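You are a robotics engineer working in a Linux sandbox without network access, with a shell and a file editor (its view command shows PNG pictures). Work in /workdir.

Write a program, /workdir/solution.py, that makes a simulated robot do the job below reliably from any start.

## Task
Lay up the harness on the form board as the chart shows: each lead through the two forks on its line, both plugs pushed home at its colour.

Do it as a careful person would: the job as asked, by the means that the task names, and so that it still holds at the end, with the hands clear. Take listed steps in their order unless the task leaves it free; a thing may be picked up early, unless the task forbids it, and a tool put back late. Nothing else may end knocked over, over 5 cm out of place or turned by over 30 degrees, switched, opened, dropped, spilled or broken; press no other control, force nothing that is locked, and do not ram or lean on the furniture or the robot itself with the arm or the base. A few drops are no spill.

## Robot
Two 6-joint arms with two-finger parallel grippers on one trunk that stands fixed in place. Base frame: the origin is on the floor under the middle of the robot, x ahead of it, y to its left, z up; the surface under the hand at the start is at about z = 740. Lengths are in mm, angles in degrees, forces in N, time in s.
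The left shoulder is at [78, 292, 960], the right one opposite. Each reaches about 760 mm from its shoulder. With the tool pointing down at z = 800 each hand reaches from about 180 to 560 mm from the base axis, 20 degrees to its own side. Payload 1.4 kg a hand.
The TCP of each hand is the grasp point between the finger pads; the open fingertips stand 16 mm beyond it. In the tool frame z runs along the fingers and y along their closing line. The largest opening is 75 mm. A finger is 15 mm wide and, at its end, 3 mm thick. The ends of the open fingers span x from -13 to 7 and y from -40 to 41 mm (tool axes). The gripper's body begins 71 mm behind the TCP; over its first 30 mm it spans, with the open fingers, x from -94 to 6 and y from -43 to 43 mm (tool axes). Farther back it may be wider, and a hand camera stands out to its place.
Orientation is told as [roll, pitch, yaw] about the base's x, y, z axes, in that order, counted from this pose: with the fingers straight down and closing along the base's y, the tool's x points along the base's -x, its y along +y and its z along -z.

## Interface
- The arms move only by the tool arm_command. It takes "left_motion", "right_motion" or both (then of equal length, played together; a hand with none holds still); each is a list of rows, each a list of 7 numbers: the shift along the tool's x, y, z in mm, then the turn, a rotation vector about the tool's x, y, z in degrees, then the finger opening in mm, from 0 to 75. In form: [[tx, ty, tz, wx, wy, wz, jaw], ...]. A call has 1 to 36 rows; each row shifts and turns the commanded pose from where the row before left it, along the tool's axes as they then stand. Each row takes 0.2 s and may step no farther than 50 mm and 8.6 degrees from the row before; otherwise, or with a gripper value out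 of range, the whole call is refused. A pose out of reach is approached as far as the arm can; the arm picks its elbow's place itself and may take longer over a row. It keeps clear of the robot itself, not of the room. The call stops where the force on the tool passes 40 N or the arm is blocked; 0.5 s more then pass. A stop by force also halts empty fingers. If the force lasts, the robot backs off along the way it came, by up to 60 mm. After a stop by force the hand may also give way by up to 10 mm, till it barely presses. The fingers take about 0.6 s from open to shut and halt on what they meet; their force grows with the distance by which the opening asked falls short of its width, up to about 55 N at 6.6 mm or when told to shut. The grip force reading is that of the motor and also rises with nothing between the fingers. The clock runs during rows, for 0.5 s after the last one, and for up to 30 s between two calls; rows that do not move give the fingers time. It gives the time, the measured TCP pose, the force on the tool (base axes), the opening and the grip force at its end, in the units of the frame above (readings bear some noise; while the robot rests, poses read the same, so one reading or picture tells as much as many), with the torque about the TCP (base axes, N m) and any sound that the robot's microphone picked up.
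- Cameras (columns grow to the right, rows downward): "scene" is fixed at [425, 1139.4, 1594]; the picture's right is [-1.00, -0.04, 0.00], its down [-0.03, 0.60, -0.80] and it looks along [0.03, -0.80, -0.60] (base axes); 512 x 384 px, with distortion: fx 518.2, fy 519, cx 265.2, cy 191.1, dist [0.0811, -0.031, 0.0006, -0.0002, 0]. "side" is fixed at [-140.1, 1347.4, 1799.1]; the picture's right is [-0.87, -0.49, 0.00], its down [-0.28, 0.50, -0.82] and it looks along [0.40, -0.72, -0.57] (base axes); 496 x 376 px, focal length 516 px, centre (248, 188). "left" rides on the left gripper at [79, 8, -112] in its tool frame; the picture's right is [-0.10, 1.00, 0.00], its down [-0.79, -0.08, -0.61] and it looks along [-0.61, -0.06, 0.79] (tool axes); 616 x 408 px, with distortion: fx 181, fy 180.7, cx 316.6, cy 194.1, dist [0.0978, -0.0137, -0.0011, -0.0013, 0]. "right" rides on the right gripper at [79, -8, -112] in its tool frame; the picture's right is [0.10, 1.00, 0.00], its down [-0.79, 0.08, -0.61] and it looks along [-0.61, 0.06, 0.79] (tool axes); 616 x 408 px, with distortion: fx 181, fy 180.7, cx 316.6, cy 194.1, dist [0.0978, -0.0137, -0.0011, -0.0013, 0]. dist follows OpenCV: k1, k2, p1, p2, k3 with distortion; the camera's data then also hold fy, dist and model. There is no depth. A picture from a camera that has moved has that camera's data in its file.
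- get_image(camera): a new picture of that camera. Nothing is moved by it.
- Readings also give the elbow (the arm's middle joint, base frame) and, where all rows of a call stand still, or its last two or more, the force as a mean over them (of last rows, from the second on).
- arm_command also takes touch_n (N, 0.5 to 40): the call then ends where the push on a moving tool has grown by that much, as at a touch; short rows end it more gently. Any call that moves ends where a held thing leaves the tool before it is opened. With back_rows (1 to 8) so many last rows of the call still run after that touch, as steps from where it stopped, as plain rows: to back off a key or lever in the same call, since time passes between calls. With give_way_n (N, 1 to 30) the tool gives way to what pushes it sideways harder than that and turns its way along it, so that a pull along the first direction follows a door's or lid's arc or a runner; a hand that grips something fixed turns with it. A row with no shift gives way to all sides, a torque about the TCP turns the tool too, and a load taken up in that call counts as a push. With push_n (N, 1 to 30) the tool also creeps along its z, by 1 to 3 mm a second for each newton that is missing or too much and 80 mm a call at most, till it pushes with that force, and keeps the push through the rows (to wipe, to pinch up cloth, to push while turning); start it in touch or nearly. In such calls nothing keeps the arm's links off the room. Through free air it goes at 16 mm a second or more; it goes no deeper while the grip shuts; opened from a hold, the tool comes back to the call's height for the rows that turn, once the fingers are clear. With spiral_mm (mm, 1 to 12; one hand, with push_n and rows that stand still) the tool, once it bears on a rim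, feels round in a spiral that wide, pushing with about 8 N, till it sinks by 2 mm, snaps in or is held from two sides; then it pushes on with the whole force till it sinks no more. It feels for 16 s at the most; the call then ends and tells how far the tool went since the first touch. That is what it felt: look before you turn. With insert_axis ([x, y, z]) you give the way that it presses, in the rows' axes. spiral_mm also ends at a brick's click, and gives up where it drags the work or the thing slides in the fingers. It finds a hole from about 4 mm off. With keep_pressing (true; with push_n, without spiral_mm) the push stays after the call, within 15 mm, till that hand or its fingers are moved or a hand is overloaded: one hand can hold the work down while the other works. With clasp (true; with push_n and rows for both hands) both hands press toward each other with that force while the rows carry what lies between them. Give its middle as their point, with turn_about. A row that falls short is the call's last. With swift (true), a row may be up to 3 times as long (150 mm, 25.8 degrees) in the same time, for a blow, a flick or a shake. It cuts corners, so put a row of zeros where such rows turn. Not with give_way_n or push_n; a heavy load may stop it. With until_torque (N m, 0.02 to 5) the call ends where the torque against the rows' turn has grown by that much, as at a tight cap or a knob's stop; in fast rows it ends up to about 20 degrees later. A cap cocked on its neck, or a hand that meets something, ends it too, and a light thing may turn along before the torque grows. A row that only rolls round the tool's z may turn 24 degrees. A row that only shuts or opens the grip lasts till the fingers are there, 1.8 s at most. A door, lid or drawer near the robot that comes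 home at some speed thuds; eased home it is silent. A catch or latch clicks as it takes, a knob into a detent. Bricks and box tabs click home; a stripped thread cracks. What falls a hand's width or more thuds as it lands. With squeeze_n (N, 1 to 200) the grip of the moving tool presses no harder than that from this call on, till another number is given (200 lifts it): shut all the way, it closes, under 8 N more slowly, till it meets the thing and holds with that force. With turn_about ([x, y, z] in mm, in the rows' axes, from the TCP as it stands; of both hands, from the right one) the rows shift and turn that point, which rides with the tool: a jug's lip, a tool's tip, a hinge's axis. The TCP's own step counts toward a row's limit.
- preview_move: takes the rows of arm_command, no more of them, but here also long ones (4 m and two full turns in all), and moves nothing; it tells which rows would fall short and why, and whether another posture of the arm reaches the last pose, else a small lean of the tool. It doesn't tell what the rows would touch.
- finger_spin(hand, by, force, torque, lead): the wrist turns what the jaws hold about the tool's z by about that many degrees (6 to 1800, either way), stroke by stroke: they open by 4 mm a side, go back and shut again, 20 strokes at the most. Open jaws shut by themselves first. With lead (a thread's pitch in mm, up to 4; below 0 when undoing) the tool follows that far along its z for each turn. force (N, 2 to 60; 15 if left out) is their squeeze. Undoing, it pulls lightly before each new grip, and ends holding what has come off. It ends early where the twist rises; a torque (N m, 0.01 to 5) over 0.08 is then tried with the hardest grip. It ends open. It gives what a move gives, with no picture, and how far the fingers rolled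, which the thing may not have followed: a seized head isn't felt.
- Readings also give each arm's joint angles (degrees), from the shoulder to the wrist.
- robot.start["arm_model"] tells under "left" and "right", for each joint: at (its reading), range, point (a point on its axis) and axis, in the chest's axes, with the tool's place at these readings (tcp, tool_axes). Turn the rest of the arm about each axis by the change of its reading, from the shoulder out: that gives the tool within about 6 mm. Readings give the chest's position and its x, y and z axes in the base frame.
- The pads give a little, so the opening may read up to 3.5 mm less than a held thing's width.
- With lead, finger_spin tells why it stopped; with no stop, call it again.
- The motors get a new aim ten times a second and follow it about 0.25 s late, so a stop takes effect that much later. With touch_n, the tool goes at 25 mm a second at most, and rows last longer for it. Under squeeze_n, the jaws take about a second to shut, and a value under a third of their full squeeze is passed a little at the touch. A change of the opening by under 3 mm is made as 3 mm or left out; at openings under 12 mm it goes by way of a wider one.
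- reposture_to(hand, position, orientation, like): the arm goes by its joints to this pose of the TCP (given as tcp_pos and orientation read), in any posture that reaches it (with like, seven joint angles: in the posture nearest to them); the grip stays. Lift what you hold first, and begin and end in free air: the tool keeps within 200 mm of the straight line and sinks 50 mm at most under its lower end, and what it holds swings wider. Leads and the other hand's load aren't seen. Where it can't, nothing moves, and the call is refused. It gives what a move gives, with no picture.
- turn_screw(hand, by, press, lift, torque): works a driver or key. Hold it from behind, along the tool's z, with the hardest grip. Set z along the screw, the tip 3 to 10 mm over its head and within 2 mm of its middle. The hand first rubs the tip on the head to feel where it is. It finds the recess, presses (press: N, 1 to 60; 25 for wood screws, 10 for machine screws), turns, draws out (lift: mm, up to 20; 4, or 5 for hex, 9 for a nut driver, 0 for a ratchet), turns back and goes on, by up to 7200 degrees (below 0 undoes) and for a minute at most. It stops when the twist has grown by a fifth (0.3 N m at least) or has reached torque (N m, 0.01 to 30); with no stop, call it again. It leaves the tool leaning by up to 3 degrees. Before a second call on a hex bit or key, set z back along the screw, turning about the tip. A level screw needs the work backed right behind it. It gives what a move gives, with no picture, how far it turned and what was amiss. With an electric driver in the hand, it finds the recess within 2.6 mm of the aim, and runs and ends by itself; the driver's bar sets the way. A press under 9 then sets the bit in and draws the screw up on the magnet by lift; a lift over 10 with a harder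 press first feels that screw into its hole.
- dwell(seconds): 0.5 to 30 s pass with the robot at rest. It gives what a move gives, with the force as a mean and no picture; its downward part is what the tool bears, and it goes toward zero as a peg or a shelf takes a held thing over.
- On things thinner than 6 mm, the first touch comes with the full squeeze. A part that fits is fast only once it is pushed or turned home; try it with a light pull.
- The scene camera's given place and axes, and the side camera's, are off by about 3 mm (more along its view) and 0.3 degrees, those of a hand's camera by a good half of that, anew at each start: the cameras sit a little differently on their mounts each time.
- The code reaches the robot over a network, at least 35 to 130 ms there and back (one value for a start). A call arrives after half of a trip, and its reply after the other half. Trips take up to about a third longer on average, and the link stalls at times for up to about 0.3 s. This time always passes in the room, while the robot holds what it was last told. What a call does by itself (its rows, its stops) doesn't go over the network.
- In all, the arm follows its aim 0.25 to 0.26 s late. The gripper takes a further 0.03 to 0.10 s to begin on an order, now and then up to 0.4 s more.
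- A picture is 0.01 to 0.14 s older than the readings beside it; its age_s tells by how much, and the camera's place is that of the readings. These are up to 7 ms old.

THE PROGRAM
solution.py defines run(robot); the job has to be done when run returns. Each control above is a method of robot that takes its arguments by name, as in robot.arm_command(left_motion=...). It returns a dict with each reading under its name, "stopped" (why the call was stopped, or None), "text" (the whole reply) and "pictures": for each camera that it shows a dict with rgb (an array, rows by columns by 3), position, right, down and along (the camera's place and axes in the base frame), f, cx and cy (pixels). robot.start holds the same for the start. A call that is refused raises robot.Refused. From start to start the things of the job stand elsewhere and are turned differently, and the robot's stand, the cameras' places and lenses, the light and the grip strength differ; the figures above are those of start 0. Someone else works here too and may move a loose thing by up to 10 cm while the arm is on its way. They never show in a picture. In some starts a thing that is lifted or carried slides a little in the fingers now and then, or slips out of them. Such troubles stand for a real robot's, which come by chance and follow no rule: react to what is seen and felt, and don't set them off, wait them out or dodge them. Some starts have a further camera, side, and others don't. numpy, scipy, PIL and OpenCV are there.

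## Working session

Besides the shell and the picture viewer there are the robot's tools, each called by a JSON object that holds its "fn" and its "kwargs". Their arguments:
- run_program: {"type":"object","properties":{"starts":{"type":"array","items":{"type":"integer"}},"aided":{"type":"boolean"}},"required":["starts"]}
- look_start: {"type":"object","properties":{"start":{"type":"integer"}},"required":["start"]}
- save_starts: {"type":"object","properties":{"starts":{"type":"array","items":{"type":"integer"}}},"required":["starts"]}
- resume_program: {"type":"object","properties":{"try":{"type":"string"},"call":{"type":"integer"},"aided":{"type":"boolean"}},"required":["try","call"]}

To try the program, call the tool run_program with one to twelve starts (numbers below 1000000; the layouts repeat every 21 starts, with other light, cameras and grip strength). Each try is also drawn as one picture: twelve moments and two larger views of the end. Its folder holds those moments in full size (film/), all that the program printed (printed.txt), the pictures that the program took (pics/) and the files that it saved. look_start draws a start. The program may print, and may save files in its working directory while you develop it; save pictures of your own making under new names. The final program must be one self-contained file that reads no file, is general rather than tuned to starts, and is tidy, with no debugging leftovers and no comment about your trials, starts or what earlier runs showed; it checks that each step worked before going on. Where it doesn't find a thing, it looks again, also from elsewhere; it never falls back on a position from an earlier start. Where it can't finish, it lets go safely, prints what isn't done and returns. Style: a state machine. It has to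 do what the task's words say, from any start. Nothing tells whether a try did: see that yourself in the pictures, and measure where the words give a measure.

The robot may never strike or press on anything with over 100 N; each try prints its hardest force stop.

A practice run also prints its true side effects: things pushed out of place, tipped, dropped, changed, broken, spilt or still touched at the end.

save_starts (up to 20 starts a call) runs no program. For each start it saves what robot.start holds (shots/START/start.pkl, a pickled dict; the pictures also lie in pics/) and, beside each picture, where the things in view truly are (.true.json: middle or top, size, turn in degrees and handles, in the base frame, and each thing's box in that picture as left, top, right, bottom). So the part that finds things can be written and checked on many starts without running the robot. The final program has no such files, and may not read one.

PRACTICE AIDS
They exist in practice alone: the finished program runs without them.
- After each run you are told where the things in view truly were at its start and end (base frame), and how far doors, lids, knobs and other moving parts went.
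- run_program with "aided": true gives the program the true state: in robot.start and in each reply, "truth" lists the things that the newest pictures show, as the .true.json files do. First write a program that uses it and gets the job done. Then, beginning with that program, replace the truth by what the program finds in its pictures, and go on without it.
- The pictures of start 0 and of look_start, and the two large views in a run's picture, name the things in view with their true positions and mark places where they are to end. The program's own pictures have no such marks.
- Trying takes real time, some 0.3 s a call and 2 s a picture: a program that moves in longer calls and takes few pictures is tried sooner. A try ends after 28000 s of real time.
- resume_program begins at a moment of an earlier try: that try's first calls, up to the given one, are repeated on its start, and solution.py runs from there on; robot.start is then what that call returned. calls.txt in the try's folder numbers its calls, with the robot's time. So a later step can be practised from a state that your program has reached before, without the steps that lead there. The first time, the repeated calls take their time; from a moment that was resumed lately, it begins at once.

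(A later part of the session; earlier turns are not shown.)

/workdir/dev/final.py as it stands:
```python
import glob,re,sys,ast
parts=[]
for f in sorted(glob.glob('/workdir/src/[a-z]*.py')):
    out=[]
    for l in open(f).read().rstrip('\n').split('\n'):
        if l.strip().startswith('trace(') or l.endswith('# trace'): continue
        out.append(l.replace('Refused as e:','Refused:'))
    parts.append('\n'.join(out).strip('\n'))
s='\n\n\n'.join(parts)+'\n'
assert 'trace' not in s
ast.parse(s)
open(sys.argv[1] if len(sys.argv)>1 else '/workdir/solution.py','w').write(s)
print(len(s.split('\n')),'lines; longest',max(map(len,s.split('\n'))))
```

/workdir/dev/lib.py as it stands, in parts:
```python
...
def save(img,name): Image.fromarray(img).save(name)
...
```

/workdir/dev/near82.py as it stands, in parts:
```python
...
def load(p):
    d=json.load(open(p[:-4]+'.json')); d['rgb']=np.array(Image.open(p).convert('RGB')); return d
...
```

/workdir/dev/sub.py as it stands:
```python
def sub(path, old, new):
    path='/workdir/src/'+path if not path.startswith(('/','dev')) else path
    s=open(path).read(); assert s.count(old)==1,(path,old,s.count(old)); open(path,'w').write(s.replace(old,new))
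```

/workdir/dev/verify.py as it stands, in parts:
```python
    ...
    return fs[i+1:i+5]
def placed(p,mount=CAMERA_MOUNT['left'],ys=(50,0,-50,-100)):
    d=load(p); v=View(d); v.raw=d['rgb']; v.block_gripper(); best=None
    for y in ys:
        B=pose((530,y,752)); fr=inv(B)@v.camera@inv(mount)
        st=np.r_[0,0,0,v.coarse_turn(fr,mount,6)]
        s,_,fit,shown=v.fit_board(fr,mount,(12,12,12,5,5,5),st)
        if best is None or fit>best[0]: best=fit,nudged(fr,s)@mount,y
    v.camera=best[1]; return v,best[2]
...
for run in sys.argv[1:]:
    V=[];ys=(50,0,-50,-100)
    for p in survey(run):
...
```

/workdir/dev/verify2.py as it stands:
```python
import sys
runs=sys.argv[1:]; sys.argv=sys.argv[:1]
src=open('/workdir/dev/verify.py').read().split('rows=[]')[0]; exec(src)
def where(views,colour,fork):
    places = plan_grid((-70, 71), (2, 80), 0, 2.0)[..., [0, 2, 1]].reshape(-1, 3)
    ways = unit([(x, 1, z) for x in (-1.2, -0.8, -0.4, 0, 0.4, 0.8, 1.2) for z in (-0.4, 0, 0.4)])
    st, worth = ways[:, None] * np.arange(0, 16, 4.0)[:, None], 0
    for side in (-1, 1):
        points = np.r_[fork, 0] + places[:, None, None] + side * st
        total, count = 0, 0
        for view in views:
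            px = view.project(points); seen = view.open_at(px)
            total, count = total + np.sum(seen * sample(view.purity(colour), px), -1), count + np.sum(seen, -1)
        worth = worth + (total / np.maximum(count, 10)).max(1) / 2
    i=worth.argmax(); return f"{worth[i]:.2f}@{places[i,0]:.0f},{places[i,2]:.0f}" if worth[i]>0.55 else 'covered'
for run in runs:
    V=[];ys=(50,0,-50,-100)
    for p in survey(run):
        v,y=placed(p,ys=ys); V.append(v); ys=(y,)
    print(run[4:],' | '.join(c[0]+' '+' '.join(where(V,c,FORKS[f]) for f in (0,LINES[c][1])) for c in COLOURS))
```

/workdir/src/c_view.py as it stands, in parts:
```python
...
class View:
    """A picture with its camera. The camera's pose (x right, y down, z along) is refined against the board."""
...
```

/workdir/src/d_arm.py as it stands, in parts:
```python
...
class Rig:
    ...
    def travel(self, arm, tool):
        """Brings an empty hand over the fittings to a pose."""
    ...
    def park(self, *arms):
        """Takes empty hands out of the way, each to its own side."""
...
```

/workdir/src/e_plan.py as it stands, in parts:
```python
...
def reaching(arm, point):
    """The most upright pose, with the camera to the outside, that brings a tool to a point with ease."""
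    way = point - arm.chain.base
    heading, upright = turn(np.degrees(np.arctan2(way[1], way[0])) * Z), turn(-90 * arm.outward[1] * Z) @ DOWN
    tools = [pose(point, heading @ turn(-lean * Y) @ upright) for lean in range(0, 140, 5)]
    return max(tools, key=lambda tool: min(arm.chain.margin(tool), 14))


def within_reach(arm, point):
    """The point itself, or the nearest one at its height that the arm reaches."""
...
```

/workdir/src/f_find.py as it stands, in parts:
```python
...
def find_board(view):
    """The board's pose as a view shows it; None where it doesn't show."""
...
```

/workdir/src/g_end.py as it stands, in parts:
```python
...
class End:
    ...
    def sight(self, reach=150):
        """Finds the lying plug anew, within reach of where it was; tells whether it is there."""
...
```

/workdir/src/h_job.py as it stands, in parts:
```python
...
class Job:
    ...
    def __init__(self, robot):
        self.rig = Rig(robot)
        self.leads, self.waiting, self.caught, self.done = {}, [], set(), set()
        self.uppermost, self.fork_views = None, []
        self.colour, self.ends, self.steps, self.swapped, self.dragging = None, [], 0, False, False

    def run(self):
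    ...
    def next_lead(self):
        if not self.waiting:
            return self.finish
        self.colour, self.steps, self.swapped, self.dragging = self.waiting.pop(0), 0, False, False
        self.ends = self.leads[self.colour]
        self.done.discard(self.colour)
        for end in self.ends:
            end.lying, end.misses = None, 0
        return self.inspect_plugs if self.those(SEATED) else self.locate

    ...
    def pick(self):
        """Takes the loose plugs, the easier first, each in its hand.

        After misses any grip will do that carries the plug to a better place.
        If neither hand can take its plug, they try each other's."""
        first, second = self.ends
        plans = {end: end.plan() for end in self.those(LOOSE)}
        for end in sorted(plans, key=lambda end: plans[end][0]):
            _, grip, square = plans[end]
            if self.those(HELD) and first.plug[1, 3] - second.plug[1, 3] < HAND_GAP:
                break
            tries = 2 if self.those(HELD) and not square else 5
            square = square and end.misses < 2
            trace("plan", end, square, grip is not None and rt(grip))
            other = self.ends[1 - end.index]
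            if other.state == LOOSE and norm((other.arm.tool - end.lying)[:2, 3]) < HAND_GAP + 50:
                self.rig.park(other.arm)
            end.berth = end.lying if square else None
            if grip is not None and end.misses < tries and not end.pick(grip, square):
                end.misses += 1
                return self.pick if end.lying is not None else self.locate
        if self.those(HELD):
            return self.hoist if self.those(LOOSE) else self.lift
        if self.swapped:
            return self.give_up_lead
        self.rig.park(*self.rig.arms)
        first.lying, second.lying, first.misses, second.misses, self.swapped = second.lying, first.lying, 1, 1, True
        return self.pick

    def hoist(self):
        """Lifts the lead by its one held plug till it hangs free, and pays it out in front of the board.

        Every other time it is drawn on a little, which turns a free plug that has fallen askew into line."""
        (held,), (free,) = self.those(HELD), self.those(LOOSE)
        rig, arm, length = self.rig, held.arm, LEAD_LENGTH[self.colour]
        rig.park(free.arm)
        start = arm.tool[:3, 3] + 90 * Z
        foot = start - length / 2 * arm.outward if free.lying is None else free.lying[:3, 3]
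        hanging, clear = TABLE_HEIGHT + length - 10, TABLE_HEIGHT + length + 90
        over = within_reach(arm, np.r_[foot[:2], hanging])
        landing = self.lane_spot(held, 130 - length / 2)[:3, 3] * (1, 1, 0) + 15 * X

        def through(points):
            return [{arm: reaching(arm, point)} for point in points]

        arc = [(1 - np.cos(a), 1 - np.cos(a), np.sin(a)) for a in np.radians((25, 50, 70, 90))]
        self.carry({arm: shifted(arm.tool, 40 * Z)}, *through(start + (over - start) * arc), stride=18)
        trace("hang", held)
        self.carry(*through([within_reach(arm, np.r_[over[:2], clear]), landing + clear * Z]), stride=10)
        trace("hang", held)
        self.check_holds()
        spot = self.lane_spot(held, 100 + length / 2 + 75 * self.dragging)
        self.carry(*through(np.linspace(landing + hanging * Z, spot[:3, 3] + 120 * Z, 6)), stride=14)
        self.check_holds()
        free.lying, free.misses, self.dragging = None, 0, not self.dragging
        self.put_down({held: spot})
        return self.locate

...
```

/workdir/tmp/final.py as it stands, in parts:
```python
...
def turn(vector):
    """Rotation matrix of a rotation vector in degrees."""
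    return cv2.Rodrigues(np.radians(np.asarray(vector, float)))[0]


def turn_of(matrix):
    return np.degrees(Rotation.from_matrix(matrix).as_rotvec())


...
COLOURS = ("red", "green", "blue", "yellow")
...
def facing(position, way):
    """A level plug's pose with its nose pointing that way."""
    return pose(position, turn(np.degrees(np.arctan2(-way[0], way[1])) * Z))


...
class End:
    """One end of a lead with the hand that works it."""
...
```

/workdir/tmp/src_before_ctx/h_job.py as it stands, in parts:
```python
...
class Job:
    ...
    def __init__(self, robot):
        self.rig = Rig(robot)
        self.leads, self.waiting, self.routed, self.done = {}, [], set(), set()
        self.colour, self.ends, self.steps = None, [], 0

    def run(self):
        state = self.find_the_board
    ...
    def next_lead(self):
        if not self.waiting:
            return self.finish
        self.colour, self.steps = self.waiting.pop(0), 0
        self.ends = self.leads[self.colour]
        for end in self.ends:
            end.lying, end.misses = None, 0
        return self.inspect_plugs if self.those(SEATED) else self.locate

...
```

```bash
cd /workdir; python3 - <<'E'
exec(open('/workdir/dev/sub.py').read())
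sub('h_job.py','''        if self.swapped:
            return self.give_up_lead
''','''        if not self.looked:
            return self.look_closer
        if self.swapped:
            return self.give_up_lead
''')
sub('h_job.py','''    def hoist(self):
''','''    def look_closer(self):
        """Looks at both plugs from nearby: one that was seen from afar may only seem to lie out of reach."""
        rig, self.looked = self.rig, True
        for end in self.ends:
            rig.park(self.ends[1 - end.index].arm)
            rig.travel(end.arm, reaching(end.arm, within_reach(end.arm, end.lying[:3, 3] + 90 * Z)))
            end.sight()
        return self.locate

    def hoist(self):
''')
sub('h_job.py','''        self.colour, self.ends, self.steps, self.swapped, self.dragging = None, [], 0, False, False
''','''        self.colour, self.ends, self.steps = None, [], 0
        self.looked = self.swapped = self.dragging = False
''')
sub('h_job.py','''        self.colour, self.steps, self.swapped, self.dragging = self.waiting.pop(0), 0, False, False
''','''        self.colour, self.steps = self.waiting.pop(0), 0
        self.looked = self.swapped = self.dragging = False
''')
E
grep -n "better grip" src/a_geom.py; cat dev/main.py dev/mk.sh; python3 - <<'E'
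from PIL import Image,ImageDraw
import glob
M=Image.new('RGB',(3*616,2*408))
for j,R in enumerate(('runs/051_start74/pics/','runs/051_start77/pics/')):
    fs=sorted(glob.glob(R+'0[012]*.png')); print([f.split('/')[-1] for f in fs])
E
```

```text
9:    for a better grip:  hoist or set_down, then locate or pick again


def run(robot):
    robot=Spy(robot); job=Job(robot)
    try:
        job.run()
        robot.get_image(camera='scene')
        if robot.truth:
            out=''
            for col in COLOURS:
                for i,S in enumerate(socket_poses(col)):
                    S=pose([530,50*round(job.rig.board[1,3]/50),752])@S; t=robot.plug(col,S[:3,3])
                    out+=f" {col[0]}{'AB'[i]} "+('?' if not t else f"{apply(inv(S),t['centre'])[1]-2:.0f}")
            note(out)
        say(' '.join(l.split(' ',2)[2] for l in robot.lines if ' fork ' in l))
        note('calls',robot.n,'time',round(job.rig.arms[0].time),'states',sum('STATE' in l for l in robot.lines))
    finally: robot.dump()
#!/bin/bash
cd /workdir; cat src/[a-z]*.py dev/trace.py "$@" > solution.py; python3 -m py_compile solution.py
['000_left.png', '000_right.png', '000_scene.png', '000_side.png', '004_left.png', '006_right.png', '008_left.png', '009_right.png', '012_left.png', '013_right.png', '015_left.png', '016_right.png', '019_left.png', '020_right.png', '022_left.png', '023_right.png', '026_scene.png', '027_side.png', '028_left.png', '029_right.png']
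['000_left.png', '000_right.png', '000_scene.png', '000_side.png', '005_left.png', '006_right.png', '008_left.png', '009_right.png', '011_left.png', '012_right.png', '015_left.png', '016_right.png', '018_left.png', '019_right.png', '022_left.png', '023_right.png', '025_left.png', '026_right.png', '029_scene.png']
```

```bash
cd /workdir; python3 - <<'E'
from PIL import Image,ImageDraw
M=Image.new('RGB',(3*540,2*400))
for j,(R,ns) in enumerate((('runs/051_start74/pics/',['000_scene','019_left','023_right']),('runs/051_start77/pics/',['000_scene','022_left','026_right']))):
    for i,n in enumerate(ns):
        im=Image.open(R+n+'.png').convert('RGB')
        im=im.crop((20,50,330,280)) if 'scene' in n else im.crop((38,0,578,400))
        im=im.resize((540,400),Image.BICUBIC); ImageDraw.Draw(im).text((2,2),n,fill=(255,0,255)); M.paste(im,(540*i,400*j))
M.save('tmp/m.png')
import json,glob
for s in (11,14):
    t=json.load(open(glob.glob(f'/workdir/shots/{s}/pics/*scene.true.json')[0]))
    for o in (t if isinstance(t,list) else t.get('things',t.values())):
        if 'chart' in o['name'] or ('blue' if s==11 else 'yellow') in o['name'] and 'socket' not in o['name']: print(s,o)
E
```

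```text
11 {'name': 'blue lead', 'centre': [750.0, -56.0, 743.0], 'corners': [[777.0, 222.0, 747.0], [777.0, 222.0, 747.0], [731.0, -339.0, 747.0], [731.0, -339.0, 747.0]], 'top_z': 748.0, 'box': [140, 95, 292, 178]}
11 {'name': 'blue plug', 'centre': [773.0, 244.0, 747.0], 'size': [20.0, 15.0, 48.0], 'yaw': 12.0, 'tilt': 90, 'foot_top_z': [740.0, 755.0], 'box': [126, 176, 141, 190]}
11 {'name': 'blue plug', 'centre': [729.0, -361.0, 747.0], 'size': [20.0, 15.0, 48.0], 'yaw': 175.0, 'tilt': 90, 'foot_top_z': [740.0, 755.0], 'box': [292, 88, 305, 98]}
14 {'name': 'yellow lead', 'centre': [777.0, 43.0, 743.0], 'corners': [[773.0, -228.0, 747.0], [787.0, 316.0, 747.0], [787.0, 316.0, 747.0], [773.0, -228.0, 747.0]], 'top_z': 747.0, 'box': [133, 144, 159, 285]}
14 {'name': 'yellow plug', 'centre': [788.0, 338.0, 747.0], 'size': [20.0, 15.0, 48.0], 'yaw': -2.0, 'tilt': 90, 'foot_top_z': [740.0, 755.0], 'box': [127, 285, 138, 304]}
14 {'name': 'yellow plug', 'centre': [768.0, -250.0, 748.0], 'size': [20.0, 15.0, 48.0], 'yaw': 166.0, 'tilt': 90, 'foot_top_z': [740.0, 755.0], 'box': [156, 134, 166, 145]}
```

View /workdir/tmp/m.png

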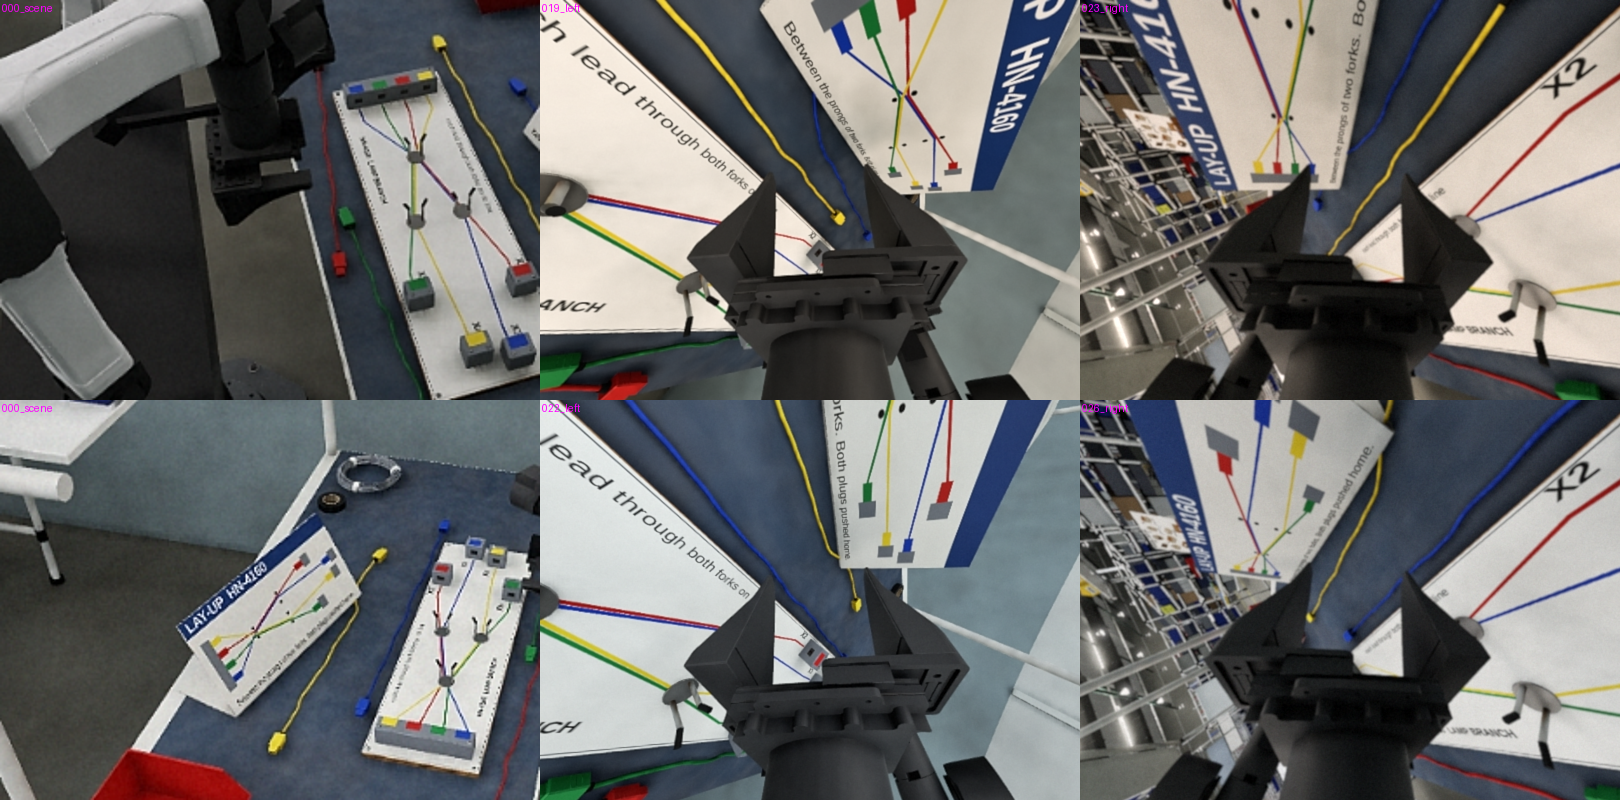

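```bash
cd /workdir; ls runs | grep -E '_start(11|14|32|35|53|56|74|77)$' | tr '\n' ' '; for r in $(ls runs | grep -E '_start(11|14|32|35|53|56)$'); do echo "== $r $(wc -l < runs/$r/calls.txt)"; tail -n 4 runs/$r/printed.txt | cut -c1-220; done; ls -lt --time-style=+%H:%M dev | grep -E ' e[0-9]+\.py|chart|caught|catch' | head -20 | awk '{print $6,$7}' | tr '\n' ' '
```

```text
016_start14 018_start14 029_start11 030_start11 031_start11 031_start14 032_start11 033_start14 034_start11 034_start14 035_start11 035_start14 042_start11 042_start14 043_start11 043_start14 045_start11 045_start14 046_start32 046_start35 047_start32 051_start74 051_start77 == 016_start14 400
354 pick blue 0 True 30/0 False
393 pick yellow 1 False -50/-10 False
397 pick yellow 1 False -50/-10 False
real 759
== 018_start14 122
end red 1
16 pick red 1 True -25/0 True
real 309
== 029_start11 15
real 25
== 030_start11 1001
Not done: the blue lead.
 rA -10 rB -14 gA 0 gB -0 bA -399 bB -127 yA 0 yB -0
calls 1001 time 1326 states 141
real 3191
== 031_start11 21
['red', 'green', 'blue', 'yellow']
real 59
== 031_start14 22
['red', 'green', 'blue', 'yellow']
real 62
== 032_start11 
== 033_start14 
== 034_start11 10
  File "solution.py", line 1673, in prepare
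    chart=things(robot,'chart')[0]
          ~~~~~~~~~~~~~~~~~~~~~^^^
IndexError: list index out of range
== 034_start14 10
  File "solution.py", line 1673, in prepare
    chart=things(robot,'chart')[0]
          ~~~~~~~~~~~~~~~~~~~~~^^^
IndexError: list index out of range
== 035_start11 33
29 30 True F[ 2.4 -2.2 -0.8] w5.0 [([858.0, -39.0, 830.0], -80.0, 0)] [[779.0, 266.0, 749.0], [730.0, -334.0, 747.0]]
31 50 True F[-0.1 -0.9 -0.2] w5.0 [([860.0, -23.0, 830.0], -82.0, 0)] [[775.0, 289.0, 749.0], [729.0, -311.0, 747.0]]
33 80 True F[ 1.8 -0.3 -1. ] w5.0 [([860.0, 2.0, 830.0], -84.0, 0)] [[769.0, 323.0, 750.0], [728.0, -278.0, 747.0]]
real 100
== 035_start14 62
58 30 True F[ 2.6  1.8 -1. ] w6.1 [([897.0, 49.0, 830.0], -103.0, 0)] [[787.0, 315.0, 747.0], [779.0, -269.0, 750.0]]
60 50 True F[ 3.2  1.7 -0.9] w6.1 [([895.0, 31.0, 830.0], -101.0, 0)] [[784.0, 291.0, 747.0], [772.0, -292.0, 750.0]]
62 80 True F[ 2.6  0.3 -0.7] w6.3 [([889.0, 3.0, 830.0], -100.0, 0)] [[780.0, 256.0, 747.0], [761.0, -326.0, 750.0]]
real 150
== 042_start11 48
39 before block [([681.0, -3.0, 805.0], -31.0, 111)] [[494.0, 243.0, 764.0], [720.0, -222.0, 747.0]]
43 block False [448.4   3.  839.5] [([681.0, -3.0, 805.0], -31.0, 111)] [[494.0, 243.0, 764.0], [720.0, -222.0, 747.0]]
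47 117 False F[-0.4 -1.3  2.5] [-2.3 -0.4 -0.2] w5.3 lag [0. 0. 0.] [([681.0, -3.0, 805.0], -31.0, 111)] [[494.0, 244.0, 764.0], [720.0, -222.0, 747.0]]
real 178
== 042_start14 64
54 before block [([813.0, 38.0, 830.0], -122.0, 0)] [[805.0, 320.0, 750.0], [600.0, -140.0, 765.0]]
59 block False [554.7 116.2 869. ] [([813.0, 38.0, 830.0], -122.0, 0)] [[805.0, 320.0, 750.0], [600.0, -140.0, 765.0]]
63 134 True F[ 3.9 10.6  5.8] [-0.2  0.5 -0.1] w1.7 lag [-18.7 -64.8 -42.3] [([813.0, 37.0, 830.0], -121.0, 0)] [[805.0, 319.0, 750.0], [607.0, -155.0, 772.0]]
real 215
== 043_start11 70
63 130 True w5.6 7.0 lag [4.7 7.3 0. ] [-23.2 -14.4  -5.1] [([727.0, -189.0, 830.0], -96.0, 0)] [[748.0, 85.0, 755.0], [324.0, -154.0, 874.0]]
66 160 True w5.6 7.0 lag [ 3.4  7.6 -2.2] [-21.8 -14.7  -5.1] [([729.0, -203.0, 832.0], -90.0, 2)] [[749.0, 85.0, 757.0], [294.0, -166.0, 873.0]]
69 190 True w5.6 7.0 lag [ 3.3 12.5 -3.9] [-31.8 -22.9  -8.9] [([732.0, -209.0, 834.0], -89.0, 4)] [[750.0, 80.0, 759.0], [278.0, -170.0, 877.0]]
real 231
== 043_start14 31
no pick
real 58
== 045_start11 49
46 slack [856.0, 9.0, 830.0] -83.0 0 plug [790.0, 280.0, 749.0] rel 67.0 -38.5 w 7.0
stopped in row 3 (left hand): the force on the tool passed its limit at 40 N (the readings are from after the stop); the commanded pose is now the measured one
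48 jerked [851.0, 32.0, 830.0] -85.0 0 plug [768.0, 345.0, 752.0] rel 109.0 -15.6 w 7.0
real 100
== 045_start14 60
None
57 jerked [871.0, -57.0, 830.0] -99.0 0 plug [751.0, -385.0, 748.0] rel 132.7 -3.8 w 5.9
59 taut [871.0, -57.0, 830.0] -99.0 0 plug [752.0, -388.0, 748.0] rel 135.5 -5.2 w 5.9
real 128
== 046_start32 727
Not done: the blue lead, which is caught in the chart.
 rA 87 rB -96 gA 0 gB -0 bA -14 bB 93 yA -1 yB -0
calls 727 time 1371 states 129
real 3056
== 046_start35 301
Not done: the yellow lead, which is caught in the chart.
 rA 0 rB -0 gA 0 gB -0 bA 0 bB -0 yA 80 yB 2
calls 301 time 403 states 45
real 829
== 047_start32 307
Not done: the blue lead, which is caught in the chart.
 rA 0 rB -0 gA 0 gB -0 bA -14 bB 93 yA 0 yB -0
calls 307 time 424 states 46
real 987
11:33 caught.py 11:27 e33.py 10:42 e32.py 10:42 chartx.py 10:40 chartov2.py 10:39 chartov.py 10:28 e31.py 10:12 e30.py 10:03 e29.py 09:54 e28.py 09:42 e27.py 09:28 e26.py 08:46 e25.py 08:36 e24.py 07:22 e23.py 06:43 catch.py 06:16 e22.py 05:58 e21.py 05:17 e20.py 04:08 e14.py bash: runs/032_start11/calls.txt: No such file or directory
tail: cannot open 'runs/032_start11/printed.txt' for reading: No such file or directory
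bash: runs/033_start14/calls.txt: No such file or directory
tail: cannot open 'runs/033_start14/printed.txt' for reading: No such file or directory
```

```bash
cd /workdir; python3 - <<'E'
exec(open('/workdir/dev/sub.py').read())
sub('a_geom.py','''    for a better grip:  hoist or set_down, then locate or pick again''','''    for a better grip:  look_closer, hoist or set_down, then locate or pick again''')
E
cat > dev/e34.py <<'E'


class Test(Job):
    spoiled=False
    def survey(self):
        self.leads={c:[End(self.rig,c,i) for i in (0,1)] for c in COLOURS}; self.waiting=['blue']
        self.rig.park(*self.rig.arms)
        return self.next_lead
    def locate(self):
        nxt=super().locate()
        if not self.spoiled:
            self.spoiled=True
            e=self.ends[1]; e.lying=facing(e.lying[:3,3],turn(40*Z)@-Y)
        print('locate',[(np.round(e.lying[:3,3]).tolist(),round(turn_of(e.lying[:3,:3])[2])) for e in self.ends if e.lying is not None],nxt.__name__)
        return nxt
    def look_closer(self):
        print('look closer'); return super().look_closer()
    def hoist(self):
        print('hoist'); return super().hoist()

def run(robot):
    Test(robot).run()
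E
python3 dev/final.py tmp/final_v2.py; (cat tmp/final_v2.py; cat dev/e34.py) > solution.py; python3 -m py_compile solution.py; sed -n 330,341p runs/051_start82/calls.txt
```

```text
1727 lines; longest 120
330 432.8 s get_image
331 437.0 s arm_command
332 440.4 s arm_command
333 440.5 s get_image
334 444.0 s arm_command
335 444.0 s get_image
336 446.5 s arm_command
337 446.6 s get_image
338 448.9 s arm_command
339 448.9 s get_image
340 449.5 s get_image
341 449.6 s get_image
```

{"fn": "resume_program", "kwargs": {"try": "051_start82", "call": 338}}

```text
start 82: the program ran to its end; ended at 462 s after 7 calls; force stops 0; side effects: none; picture: runs/053_start82/film.png
truly, at the start (base frame, mm): red lead middle [359.0, 238.0, 743.0]; red plug middle [361.0, 483.0, 747.0], turned -1.0 degrees; red plug middle [356.0, -7.0, 747.0], turned 179.0 degrees; blue lead middle [681.0, -125.0, 743.0]; blue plug middle [649.0, 181.0, 747.0], turned 7.0 degrees; blue plug middle [705.0, -431.0, 747.0], turned -176.0 degrees; yellow lead middle [682.0, 47.0, 744.0]; yellow plug middle [669.0, 344.0, 747.0], turned 2.0 degrees; yellow plug middle [686.0, -249.0, 750.0], turned -179.0 degrees; green lead middle [388.0, -148.0, 743.0]; green plug middle [384.0, 88.0, 747.0], turned 1.0 degrees; green plug middle [392.0, -383.0, 747.0], turned -179.0 degrees
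truly, at the end (base frame, mm): red lead middle [544.0, 46.0, 760.0]; red plug middle [553.0, 257.0, 771.0], turned 3.0 degrees; red plug middle [608.0, -158.0, 773.0], turned -180.0 degrees; blue lead middle [681.0, -126.0, 743.0]; blue plug middle [649.0, 180.0, 747.0], turned 7.0 degrees; blue plug middle [705.0, -432.0, 747.0], turned -177.0 degrees; yellow lead middle [508.0, 9.0, 763.0]; yellow plug middle [596.0, 257.0, 773.0], turned 2.0 degrees; yellow plug middle [504.0, -248.0, 772.0], turned -180.0 degrees; green lead middle [497.0, 42.0, 762.0]; green plug middle [508.0, 258.0, 772.0], turned 0.0 degrees; green plug middle [452.0, -138.0, 772.0], turned -179.0 degrees; parts bin middle [875.0, 560.0, 790.0], turned -92.0 degrees; wire coil middle [890.0, -575.0, 753.0], turned -39.0 degrees; tape roll middle [940.0, -430.0, 749.0], turned -90.0 degrees
Not done: the red lead.
Not done: the green lead.
Not done: the blue lead.
Not done: the yellow lead.
```

```bash
cd /workdir; python3 - <<'E'
s=open('dev/e34.py').read()
s=s.replace("def run(robot):\n","def run(robot):\n    print(list(robot.start['pictures']))\n    for c in ('scene','side'): robot.start['pictures'].update(robot.get_image(camera=c)['pictures'])\n")
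open('dev/e34.py','w').write(s)
E
(cat tmp/final_v2.py; cat dev/e34.py) > solution.py; python3 -m py_compile solution.py
```

```text
(no output)
```

{"fn": "resume_program", "kwargs": {"try": "051_start82", "call": 338}}

```text
start 82: the program ran to its end; ended at 635 s after 136 calls; force stops 0; side effects: none; picture: runs/054_start82/film.png
truly, at the start (base frame, mm): red lead middle [359.0, 238.0, 743.0]; red plug middle [361.0, 483.0, 747.0], turned -1.0 degrees; red plug middle [356.0, -7.0, 747.0], turned 179.0 degrees; blue lead middle [681.0, -125.0, 743.0]; blue plug middle [649.0, 181.0, 747.0], turned 7.0 degrees; blue plug middle [705.0, -431.0, 747.0], turned -176.0 degrees; yellow lead middle [682.0, 47.0, 744.0]; yellow plug middle [669.0, 344.0, 747.0], turned 2.0 degrees; yellow plug middle [686.0, -249.0, 750.0], turned -179.0 degrees; green lead middle [388.0, -148.0, 743.0]; green plug middle [384.0, 88.0, 747.0], turned 1.0 degrees; green plug middle [392.0, -383.0, 747.0], turned -179.0 degrees
truly, at the end (base frame, mm): red lead middle [544.0, 45.0, 760.0]; red plug middle [553.0, 257.0, 771.0], turned 3.0 degrees; red plug middle [608.0, -158.0, 773.0], turned 180.0 degrees; blue lead middle [547.0, 9.0, 764.0]; blue plug middle [464.0, 258.0, 772.0], turned 0.0 degrees; blue plug middle [558.0, -268.0, 773.0], turned -180.0 degrees; yellow lead middle [508.0, 9.0, 763.0]; yellow plug middle [597.0, 257.0, 773.0], turned 2.0 degrees; yellow plug middle [504.0, -248.0, 772.0], turned -180.0 degrees; green lead middle [497.0, 42.0, 762.0]; green plug middle [508.0, 258.0, 772.0], turned 0.0 degrees; green plug middle [452.0, -138.0, 772.0], turned -179.0 degrees
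[]
locate [([650.0, 182.0, 748.0], 0), ([701.0, -432.0, 748.0], -140)] pick
look closer
locate [([650.0, 182.0, 747.0], 7), ([706.0, -425.0, 748.0], -176)] pick
Not done: the red lead.
Not done: the green lead.
Not done: the yellow lead.
```

```bash
cd /workdir; python3 dev/final.py; cmp solution.py tmp/final_v2.py && echo same; python3 dev/unused.py solution.py; python3 -m pyflakes solution.py 2>&1 | head
```

```text
1727 lines; longest 120
same
unused const _
unused const _
unused const _
unused def run
longest functions [(40, 'pick'), (32, 'find_plugs'), (31, 'plug_edges'), (31, 'follow_leads'), (29, 'pick'), (28, 'place'), (28, 'match_board'), (28, 'lay')]
python3.13: No module named pyflakes
```

{"fn": "run_program", "kwargs": {"starts": [86,87,88,89,90,91,92,93,94,95,96,97]}}

```text
start 86: the program ran to its end; ended at 712 s after 519 calls; force stops 0; side effects: none; picture: runs/055_start86/film.png
truly, at the start (base frame, mm): red lead middle [374.0, 177.0, 743.0]; red plug middle [395.0, 421.0, 747.0], turned -5.0 degrees; red plug middle [353.0, -67.0, 747.0], turned 175.0 degrees; blue lead middle [719.0, -2.0, 743.0]; blue plug middle [671.0, 300.0, 747.0], turned 9.0 degrees; blue plug middle [749.0, -307.0, 747.0], turned -172.0 degrees; yellow lead middle [700.0, 225.0, 743.0]; yellow plug middle [688.0, 521.0, 747.0], turned 1.0 degrees; yellow plug middle [699.0, -71.0, 747.0], turned -179.0 degrees; green lead middle [401.0, -130.0, 743.0]; green plug middle [398.0, 106.0, 747.0], turned 1.0 degrees; green plug middle [404.0, -365.0, 747.0], turned -179.0 degrees
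truly, at the end (base frame, mm): red lead middle [544.0, 95.0, 760.0]; red plug middle [552.0, 308.0, 772.0], turned 0.0 degrees; red plug middle [608.0, -108.0, 773.0], turned -180.0 degrees; blue lead middle [537.0, 51.0, 762.0]; blue plug middle [464.0, 308.0, 772.0], turned 0.0 degrees; blue plug middle [558.0, -218.0, 773.0], turned -180.0 degrees; yellow lead middle [510.0, 69.0, 764.0]; yellow plug middle [596.0, 308.0, 773.0], turned 0.0 degrees; yellow plug middle [504.0, -198.0, 772.0], turned 180.0 degrees; green lead middle [503.0, 90.0, 761.0]; green plug middle [508.0, 308.0, 772.0], turned 0.0 degrees; green plug middle [452.0, -88.0, 772.0], turned 180.0 degrees

start 87: the program ran to its end; ended at 657 s after 475 calls; force stops 1, the hardest at 40 N; side effects: none; picture: runs/055_start87/film.png
truly, at the start (base frame, mm): red lead middle [370.0, 97.0, 743.0]; red plug middle [380.0, 342.0, 747.0], turned -2.0 degrees; red plug middle [360.0, -148.0, 747.0], turned 178.0 degrees; blue lead middle [733.0, -159.0, 743.0]; blue plug middle [768.0, 145.0, 747.0], turned -6.0 degrees; blue plug middle [688.0, -460.0, 747.0], turned 177.0 degrees; yellow lead middle [690.0, 5.0, 743.0]; yellow plug middle [666.0, 299.0, 747.0], turned 7.0 degrees; yellow plug middle [765.0, -273.0, 748.0], turned -146.0 degrees; green lead middle [389.0, -286.0, 743.0]; green plug middle [385.0, -50.0, 747.0], turned 1.0 degrees; green plug middle [392.0, -521.0, 747.0], turned -179.0 degrees
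truly, at the end (base frame, mm): red lead middle [543.0, -55.0, 760.0]; red plug middle [552.0, 158.0, 772.0], turned 0.0 degrees; red plug middle [608.0, -258.0, 773.0], turned 180.0 degrees; blue lead middle [537.0, -99.0, 764.0]; blue plug middle [464.0, 158.0, 772.0], turned 0.0 degrees; blue plug middle [558.0, -368.0, 773.0], turned 180.0 degrees; yellow lead middle [512.0, -80.0, 764.0]; yellow plug middle [596.0, 158.0, 772.0], turned 0.0 degrees; yellow plug middle [504.0, -348.0, 772.0], turned 180.0 degrees; green lead middle [509.0, -49.0, 762.0]; green plug middle [508.0, 158.0, 772.0], turned 0.0 degrees; green plug middle [452.0, -238.0, 772.0], turned -180.0 degrees

start 88: the program ran to its end; ended at 642 s after 459 calls; force stops 0; side effects: none; picture: runs/055_start88/film.png
truly, at the start (base frame, mm): red lead middle [358.0, 186.0, 743.0]; red plug middle [367.0, 431.0, 747.0], turned -2.0 degrees; red plug middle [349.0, -59.0, 747.0], turned 178.0 degrees; blue lead middle [738.0, -118.0, 743.0]; blue plug middle [743.0, 185.0, 747.0], turned 8.0 degrees; blue plug middle [730.0, -423.0, 747.0], turned -178.0 degrees; yellow lead middle [731.0, 8.0, 744.0]; yellow plug middle [684.0, 299.0, 747.0], turned 8.0 degrees; yellow plug middle [763.0, -282.0, 747.0], turned 171.0 degrees; green lead middle [401.0, -250.0, 743.0]; green plug middle [397.0, -15.0, 747.0], turned 1.0 degrees; green plug middle [404.0, -485.0, 747.0], turned -179.0 degrees
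truly, at the end (base frame, mm): red lead middle [544.0, -5.0, 760.0]; red plug middle [552.0, 208.0, 772.0], turned 0.0 degrees; red plug middle [608.0, -208.0, 772.0], turned 180.0 degrees; blue lead middle [544.0, -43.0, 764.0]; blue plug middle [464.0, 208.0, 772.0], turned 0.0 degrees; blue plug middle [558.0, -318.0, 773.0], turned -180.0 degrees; yellow lead middle [511.0, -31.0, 762.0]; yellow plug middle [596.0, 207.0, 773.0], turned -1.0 degrees; yellow plug middle [504.0, -298.0, 772.0], turned -179.0 degrees; green lead middle [503.0, -10.0, 761.0]; green plug middle [508.0, 208.0, 772.0], turned 0.0 degrees; green plug middle [452.0, -188.0, 772.0], turned -180.0 degrees

start 89: the program ran to its end; ended at 653 s after 451 calls; force stops 0; side effects: none; picture: runs/055_start89/film.png
truly, at the start (base frame, mm): red lead middle [374.0, 105.0, 743.0]; red plug middle [384.0, 350.0, 747.0], turned -2.0 degrees; red plug middle [364.0, -140.0, 747.0], turned 178.0 degrees; blue lead middle [718.0, -138.0, 743.0]; blue plug middle [738.0, 168.0, 747.0], turned 0.0 degrees; blue plug middle [699.0, -444.0, 747.0], turned 176.0 degrees; yellow lead middle [737.0, 90.0, 744.0]; yellow plug middle [721.0, 381.0, 747.0], turned -4.0 degrees; yellow plug middle [740.0, -194.0, 747.0], turned 156.0 degrees; green lead middle [373.0, -282.0, 743.0]; green plug middle [390.0, -47.0, 747.0], turned -4.0 degrees; green plug middle [356.0, -516.0, 747.0], turned 176.0 degrees
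truly, at the end (base frame, mm): red lead middle [543.0, -55.0, 760.0]; red plug middle [552.0, 157.0, 772.0], turned 1.0 degrees; red plug middle [608.0, -258.0, 772.0], turned 180.0 degrees; blue lead middle [530.0, -103.0, 764.0]; blue plug middle [464.0, 158.0, 772.0], turned 1.0 degrees; blue plug middle [558.0, -368.0, 773.0], turned -179.0 degrees; yellow lead middle [503.0, -100.0, 763.0]; yellow plug middle [596.0, 158.0, 772.0], turned 0.0 degrees; yellow plug middle [504.0, -348.0, 772.0], turned 180.0 degrees; green lead middle [508.0, -49.0, 762.0]; green plug middle [508.0, 158.0, 772.0], turned 0.0 degrees; green plug middle [452.0, -238.0, 772.0], turned -180.0 degrees

start 90: the program ran to its end; ended at 582 s after 435 calls; force stops 0; side effects: none; picture: runs/055_start90/film.png
truly, at the start (base frame, mm): red lead middle [355.0, 114.0, 743.0]; red plug middle [351.0, 359.0, 747.0], turned 1.0 degrees; red plug middle [359.0, -131.0, 747.0], turned -179.0 degrees; blue lead middle [703.0, -48.0, 743.0]; blue plug middle [729.0, 258.0, 747.0], turned -5.0 degrees; blue plug middle [678.0, -354.0, 747.0], turned 175.0 degrees; yellow lead middle [745.0, 137.0, 743.0]; yellow plug middle [740.0, 434.0, 747.0], turned 1.0 degrees; yellow plug middle [749.0, -160.0, 747.0], turned -179.0 degrees; green lead middle [387.0, -196.0, 743.0]; green plug middle [395.0, 39.0, 747.0], turned -2.0 degrees; green plug middle [380.0, -431.0, 747.0], turned 178.0 degrees
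truly, at the end (base frame, mm): red lead middle [544.0, 45.0, 760.0]; red plug middle [552.0, 258.0, 772.0], turned 0.0 degrees; red plug middle [608.0, -158.0, 772.0], turned -180.0 degrees; blue lead middle [544.0, 7.0, 763.0]; blue plug middle [464.0, 258.0, 772.0], turned 0.0 degrees; blue plug middle [558.0, -268.0, 773.0], turned -180.0 degrees; yellow lead middle [512.0, 20.0, 766.0]; yellow plug middle [596.0, 258.0, 772.0], turned 0.0 degrees; yellow plug middle [504.0, -248.0, 772.0], turned 180.0 degrees; green lead middle [509.0, 51.0, 762.0]; green plug middle [508.0, 258.0, 772.0], turned 0.0 degrees; green plug middle [452.0, -138.0, 772.0], turned -180.0 degrees

start 91: the program ran to its end; ended at 634 s after 442 calls; force stops 0; side effects: none; picture: runs/055_start91/film.png
truly, at the start (base frame, mm): red lead middle [383.0, 303.0, 743.0]; red plug middle [414.0, 546.0, 747.0], turned -7.0 degrees; red plug middle [352.0, 60.0, 747.0], turned 173.0 degrees; blue lead middle [747.0, -28.0, 743.0]; blue plug middle [714.0, 277.0, 747.0], turned 3.0 degrees; blue plug middle [769.0, -333.0, 747.0], turned -175.0 degrees; yellow lead middle [726.0, 192.0, 744.0]; yellow plug middle [769.0, 482.0, 747.0], turned 0.0 degrees; yellow plug middle [696.0, -94.0, 747.0], turned -165.0 degrees; green lead middle [377.0, -171.0, 743.0]; green plug middle [392.0, 64.0, 747.0], turned -4.0 degrees; green plug middle [362.0, -405.0, 747.0], turned 176.0 degrees
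truly, at the end (base frame, mm): red lead middle [543.0, 96.0, 760.0]; red plug middle [552.0, 308.0, 772.0], turned 0.0 degrees; red plug middle [607.0, -107.0, 773.0], turned -178.0 degrees; blue lead middle [539.0, 53.0, 764.0]; blue plug middle [464.0, 308.0, 772.0], turned 0.0 degrees; blue plug middle [558.0, -218.0, 772.0], turned 180.0 degrees; yellow lead middle [512.0, 70.0, 764.0]; yellow plug middle [596.0, 307.0, 773.0], turned -1.0 degrees; yellow plug middle [504.0, -198.0, 772.0], turned 180.0 degrees; green lead middle [504.0, 90.0, 762.0]; green plug middle [508.0, 308.0, 772.0], turned 1.0 degrees; green plug middle [452.0, -88.0, 772.0], turned -180.0 degrees

start 92: the program ran to its end; ended at 631 s after 430 calls; force stops 0; side effects: none; picture: runs/055_start92/film.png
truly, at the start (base frame, mm): red lead middle [362.0, 79.0, 743.0]; red plug middle [354.0, 324.0, 747.0], turned 2.0 degrees; red plug middle [370.0, -166.0, 747.0], turned -178.0 degrees; blue lead middle [659.0, -195.0, 743.0]; blue plug middle [668.0, 112.0, 747.0], turned -2.0 degrees; blue plug middle [649.0, -502.0, 747.0], turned 178.0 degrees; yellow lead middle [744.0, 15.0, 743.0]; yellow plug middle [793.0, 308.0, 747.0], turned -9.0 degrees; yellow plug middle [696.0, -279.0, 747.0], turned 171.0 degrees; green lead middle [391.0, -138.0, 743.0]; green plug middle [389.0, 98.0, 747.0], turned 1.0 degrees; green plug middle [394.0, -373.0, 747.0], turned -179.0 degrees
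truly, at the end (base frame, mm): red lead middle [544.0, 45.0, 760.0]; red plug middle [552.0, 258.0, 772.0], turned 0.0 degrees; red plug middle [608.0, -158.0, 773.0], turned -180.0 degrees; blue lead middle [537.0, 1.0, 762.0]; blue plug middle [464.0, 258.0, 772.0], turned 0.0 degrees; blue plug middle [558.0, -268.0, 772.0], turned -180.0 degrees; yellow lead middle [511.0, 20.0, 763.0]; yellow plug middle [596.0, 258.0, 771.0], turned 1.0 degrees; yellow plug middle [504.0, -248.0, 772.0], turned 180.0 degrees; green lead middle [503.0, 40.0, 761.0]; green plug middle [508.0, 258.0, 772.0], turned 0.0 degrees; green plug middle [452.0, -138.0, 772.0], turned -179.0 degrees

start 93: the program ran to its end; ended at 559 s after 418 calls; force stops 0; side effects: none; picture: runs/055_start93/film.png
truly, at the start (base frame, mm): red lead middle [365.0, 224.0, 743.0]; red plug middle [378.0, 469.0, 747.0], turned -3.0 degrees; red plug middle [352.0, -20.0, 747.0], turned 177.0 degrees; blue lead middle [649.0, -125.0, 743.0]; blue plug middle [667.0, 182.0, 747.0], turned -3.0 degrees; blue plug middle [632.0, -432.0, 747.0], turned 177.0 degrees; yellow lead middle [707.0, 115.0, 743.0]; yellow plug middle [698.0, 412.0, 747.0], turned 2.0 degrees; yellow plug middle [716.0, -182.0, 747.0], turned -178.0 degrees; green lead middle [373.0, -90.0, 743.0]; green plug middle [390.0, 145.0, 747.0], turned -4.0 degrees; green plug middle [357.0, -325.0, 747.0], turned 176.0 degrees
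truly, at the end (base frame, mm): red lead middle [544.0, 45.0, 760.0]; red plug middle [552.0, 258.0, 772.0], turned 0.0 degrees; red plug middle [608.0, -158.0, 773.0], turned 180.0 degrees; blue lead middle [537.0, 1.0, 762.0]; blue plug middle [464.0, 258.0, 772.0], turned 0.0 degrees; blue plug middle [558.0, -268.0, 772.0], turned -180.0 degrees; yellow lead middle [512.0, 20.0, 763.0]; yellow plug middle [596.0, 258.0, 772.0], turned 0.0 degrees; yellow plug middle [504.0, -248.0, 772.0], turned -179.0 degrees; green lead middle [503.0, 40.0, 761.0]; green plug middle [508.0, 258.0, 772.0], turned 1.0 degrees; green plug middle [452.0, -138.0, 772.0], turned -180.0 degrees

start 94: the program ran to its end; ended at 588 s after 432 calls; force stops 0; side effects: none; picture: runs/055_start94/film.png
truly, at the start (base frame, mm): red lead middle [363.0, 188.0, 743.0]; red plug middle [352.0, 432.0, 747.0], turned 2.0 degrees; red plug middle [373.0, -57.0, 747.0], turned -178.0 degrees; blue lead middle [725.0, -45.0, 743.0]; blue plug middle [721.0, 263.0, 747.0], turned 1.0 degrees; blue plug middle [729.0, -352.0, 747.0], turned -179.0 degrees; yellow lead middle [698.0, 155.0, 743.0]; yellow plug middle [708.0, 452.0, 747.0], turned -2.0 degrees; yellow plug middle [689.0, -142.0, 747.0], turned 178.0 degrees; green lead middle [404.0, -172.0, 743.0]; green plug middle [386.0, 62.0, 747.0], turned 4.0 degrees; green plug middle [422.0, -407.0, 747.0], turned -176.0 degrees
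truly, at the end (base frame, mm): red lead middle [544.0, 45.0, 760.0]; red plug middle [552.0, 257.0, 772.0], turned 0.0 degrees; red plug middle [608.0, -158.0, 772.0], turned 179.0 degrees; blue lead middle [537.0, 2.0, 764.0]; blue plug middle [464.0, 258.0, 772.0], turned 0.0 degrees; blue plug middle [558.0, -268.0, 773.0], turned -179.0 degrees; yellow lead middle [512.0, 20.0, 762.0]; yellow plug middle [596.0, 258.0, 772.0], turned 1.0 degrees; yellow plug middle [504.0, -248.0, 772.0], turned 180.0 degrees; green lead middle [503.0, 40.0, 761.0]; green plug middle [508.0, 258.0, 772.0], turned 0.0 degrees; green plug middle [452.0, -138.0, 772.0], turned -180.0 degrees

start 95: the program ran to its end; ended at 448 s after 316 calls; force stops 0; side effects: none; picture: runs/055_start95/film.png
truly, at the start (base frame, mm): red lead middle [384.0, 182.0, 743.0]; red plug middle [415.0, 425.0, 747.0], turned -7.0 degrees; red plug middle [353.0, -61.0, 747.0], turned 173.0 degrees; blue lead middle [750.0, -56.0, 743.0]; blue plug middle [773.0, 244.0, 747.0], turned 12.0 degrees; blue plug middle [729.0, -361.0, 747.0], turned 175.0 degrees; yellow lead middle [678.0, 117.0, 743.0]; yellow plug middle [667.0, 414.0, 747.0], turned 2.0 degrees; yellow plug middle [689.0, -180.0, 747.0], turned -178.0 degrees; green lead middle [403.0, -213.0, 743.0]; green plug middle [383.0, 21.0, 747.0], turned 5.0 degrees; green plug middle [423.0, -448.0, 747.0], turned -175.0 degrees
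truly, at the end (base frame, mm): red lead middle [544.0, 46.0, 760.0]; red plug middle [552.0, 258.0, 772.0], turned 0.0 degrees; red plug middle [608.0, -158.0, 772.0], turned 179.0 degrees; blue lead middle [750.0, -56.0, 743.0]; blue plug middle [773.0, 244.0, 747.0], turned 12.0 degrees; blue plug middle [729.0, -361.0, 747.0], turned 175.0 degrees; yellow lead middle [504.0, 1.0, 763.0]; yellow plug middle [596.0, 258.0, 773.0], turned 0.0 degrees; yellow plug middle [504.0, -248.0, 772.0], turned 180.0 degrees; green lead middle [507.0, 50.0, 762.0]; green plug middle [508.0, 258.0, 772.0], turned 0.0 degrees; green plug middle [452.0, -138.0, 772.0], turned -180.0 degrees
Not done: the blue lead, which is caught in the chart.

start 96: the program ran to its end; ended at 567 s after 407 calls; force stops 0; side effects: none; picture: runs/055_start96/film.png
truly, at the start (base frame, mm): red lead middle [368.0, 247.0, 743.0]; red plug middle [381.0, 492.0, 747.0], turned -3.0 degrees; red plug middle [355.0, 2.0, 747.0], turned 177.0 degrees; blue lead middle [653.0, -138.0, 743.0]; blue plug middle [676.0, 169.0, 747.0], turned -4.0 degrees; blue plug middle [631.0, -444.0, 747.0], turned 176.0 degrees; yellow lead middle [722.0, 164.0, 743.0]; yellow plug middle [699.0, 460.0, 747.0], turned 5.0 degrees; yellow plug middle [746.0, -132.0, 747.0], turned -175.0 degrees; green lead middle [375.0, -149.0, 743.0]; green plug middle [391.0, 86.0, 747.0], turned -4.0 degrees; green plug middle [359.0, -384.0, 747.0], turned 176.0 degrees
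truly, at the end (base frame, mm): red lead middle [544.0, 45.0, 760.0]; red plug middle [552.0, 258.0, 772.0], turned 0.0 degrees; red plug middle [608.0, -158.0, 773.0], turned -179.0 degrees; blue lead middle [539.0, 3.0, 762.0]; blue plug middle [464.0, 258.0, 772.0], turned 0.0 degrees; blue plug middle [558.0, -268.0, 773.0], turned -179.0 degrees; yellow lead middle [511.0, 20.0, 764.0]; yellow plug middle [596.0, 258.0, 772.0], turned -1.0 degrees; yellow plug middle [504.0, -248.0, 772.0], turned -180.0 degrees; green lead middle [504.0, 40.0, 762.0]; green plug middle [508.0, 258.0, 772.0], turned 0.0 degrees; green plug middle [452.0, -138.0, 772.0], turned -180.0 degrees

start 97: the program ran to its end; ended at 683 s after 456 calls; force stops 0; side effects: none; picture: runs/055_start97/film.png
truly, at the start (base frame, mm): red lead middle [384.0, 209.0, 743.0]; red plug middle [402.0, 454.0, 747.0], turned -4.0 degrees; red plug middle [365.0, -35.0, 747.0], turned 176.0 degrees; blue lead middle [745.0, -48.0, 743.0]; blue plug middle [758.0, 259.0, 747.0], turned -2.0 degrees; blue plug middle [732.0, -355.0, 747.0], turned 178.0 degrees; yellow lead middle [671.0, 187.0, 743.0]; yellow plug middle [618.0, 479.0, 747.0], turned 10.0 degrees; yellow plug middle [724.0, -106.0, 747.0], turned -170.0 degrees; green lead middle [404.0, -180.0, 743.0]; green plug middle [398.0, 55.0, 747.0], turned 2.0 degrees; green plug middle [411.0, -415.0, 747.0], turned -178.0 degrees
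truly, at the end (base frame, mm): red lead middle [543.0, 46.0, 760.0]; red plug middle [552.0, 258.0, 772.0], turned -1.0 degrees; red plug middle [608.0, -158.0, 772.0], turned -179.0 degrees; blue lead middle [534.0, -1.0, 764.0]; blue plug middle [464.0, 258.0, 772.0], turned 0.0 degrees; blue plug middle [558.0, -268.0, 773.0], turned -180.0 degrees; yellow lead middle [510.0, 19.0, 762.0]; yellow plug middle [596.0, 258.0, 773.0], turned 0.0 degrees; yellow plug middle [504.0, -248.0, 772.0], turned 180.0 degrees; green lead middle [503.0, 40.0, 761.0]; green plug middle [508.0, 258.0, 772.0], turned 0.0 degrees; green plug middle [452.0, -138.0, 772.0], turned -180.0 degrees
```

```bash
cd /workdir; python3 - <<'E'
for f in ('dev/verify.py','dev/verify2.py'):
    s=open(f).read()
    s=s.replace("V=[];ys=(50,0,-50,-100)","V=[];ys=board_y(run)")
    if f.endswith('verify.py'):
        s=s.replace("def placed(","def board_y(run):\n    b=find_board(View(load(f'/workdir/runs/{run}/pics/000_scene.png')))\n    return (50,0,-50,-100) if b is None else (50*round(b[1,3]/50),)\ndef placed(")
    open(f,'w').write(s)
E
R=$(ls runs | grep '^055_'); (python3 dev/verify2.py $R > tmp/v2.txt &) ; W=170 python3 dev/verify.py $(echo $R | cut -d' ' -f1-6); cp tmp/v.png tmp/va.png; W=170 python3 dev/verify.py $(echo $R | cut -d' ' -f7-12); sleep 20; cat tmp/v2.txt
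```

```text
(no output)
```

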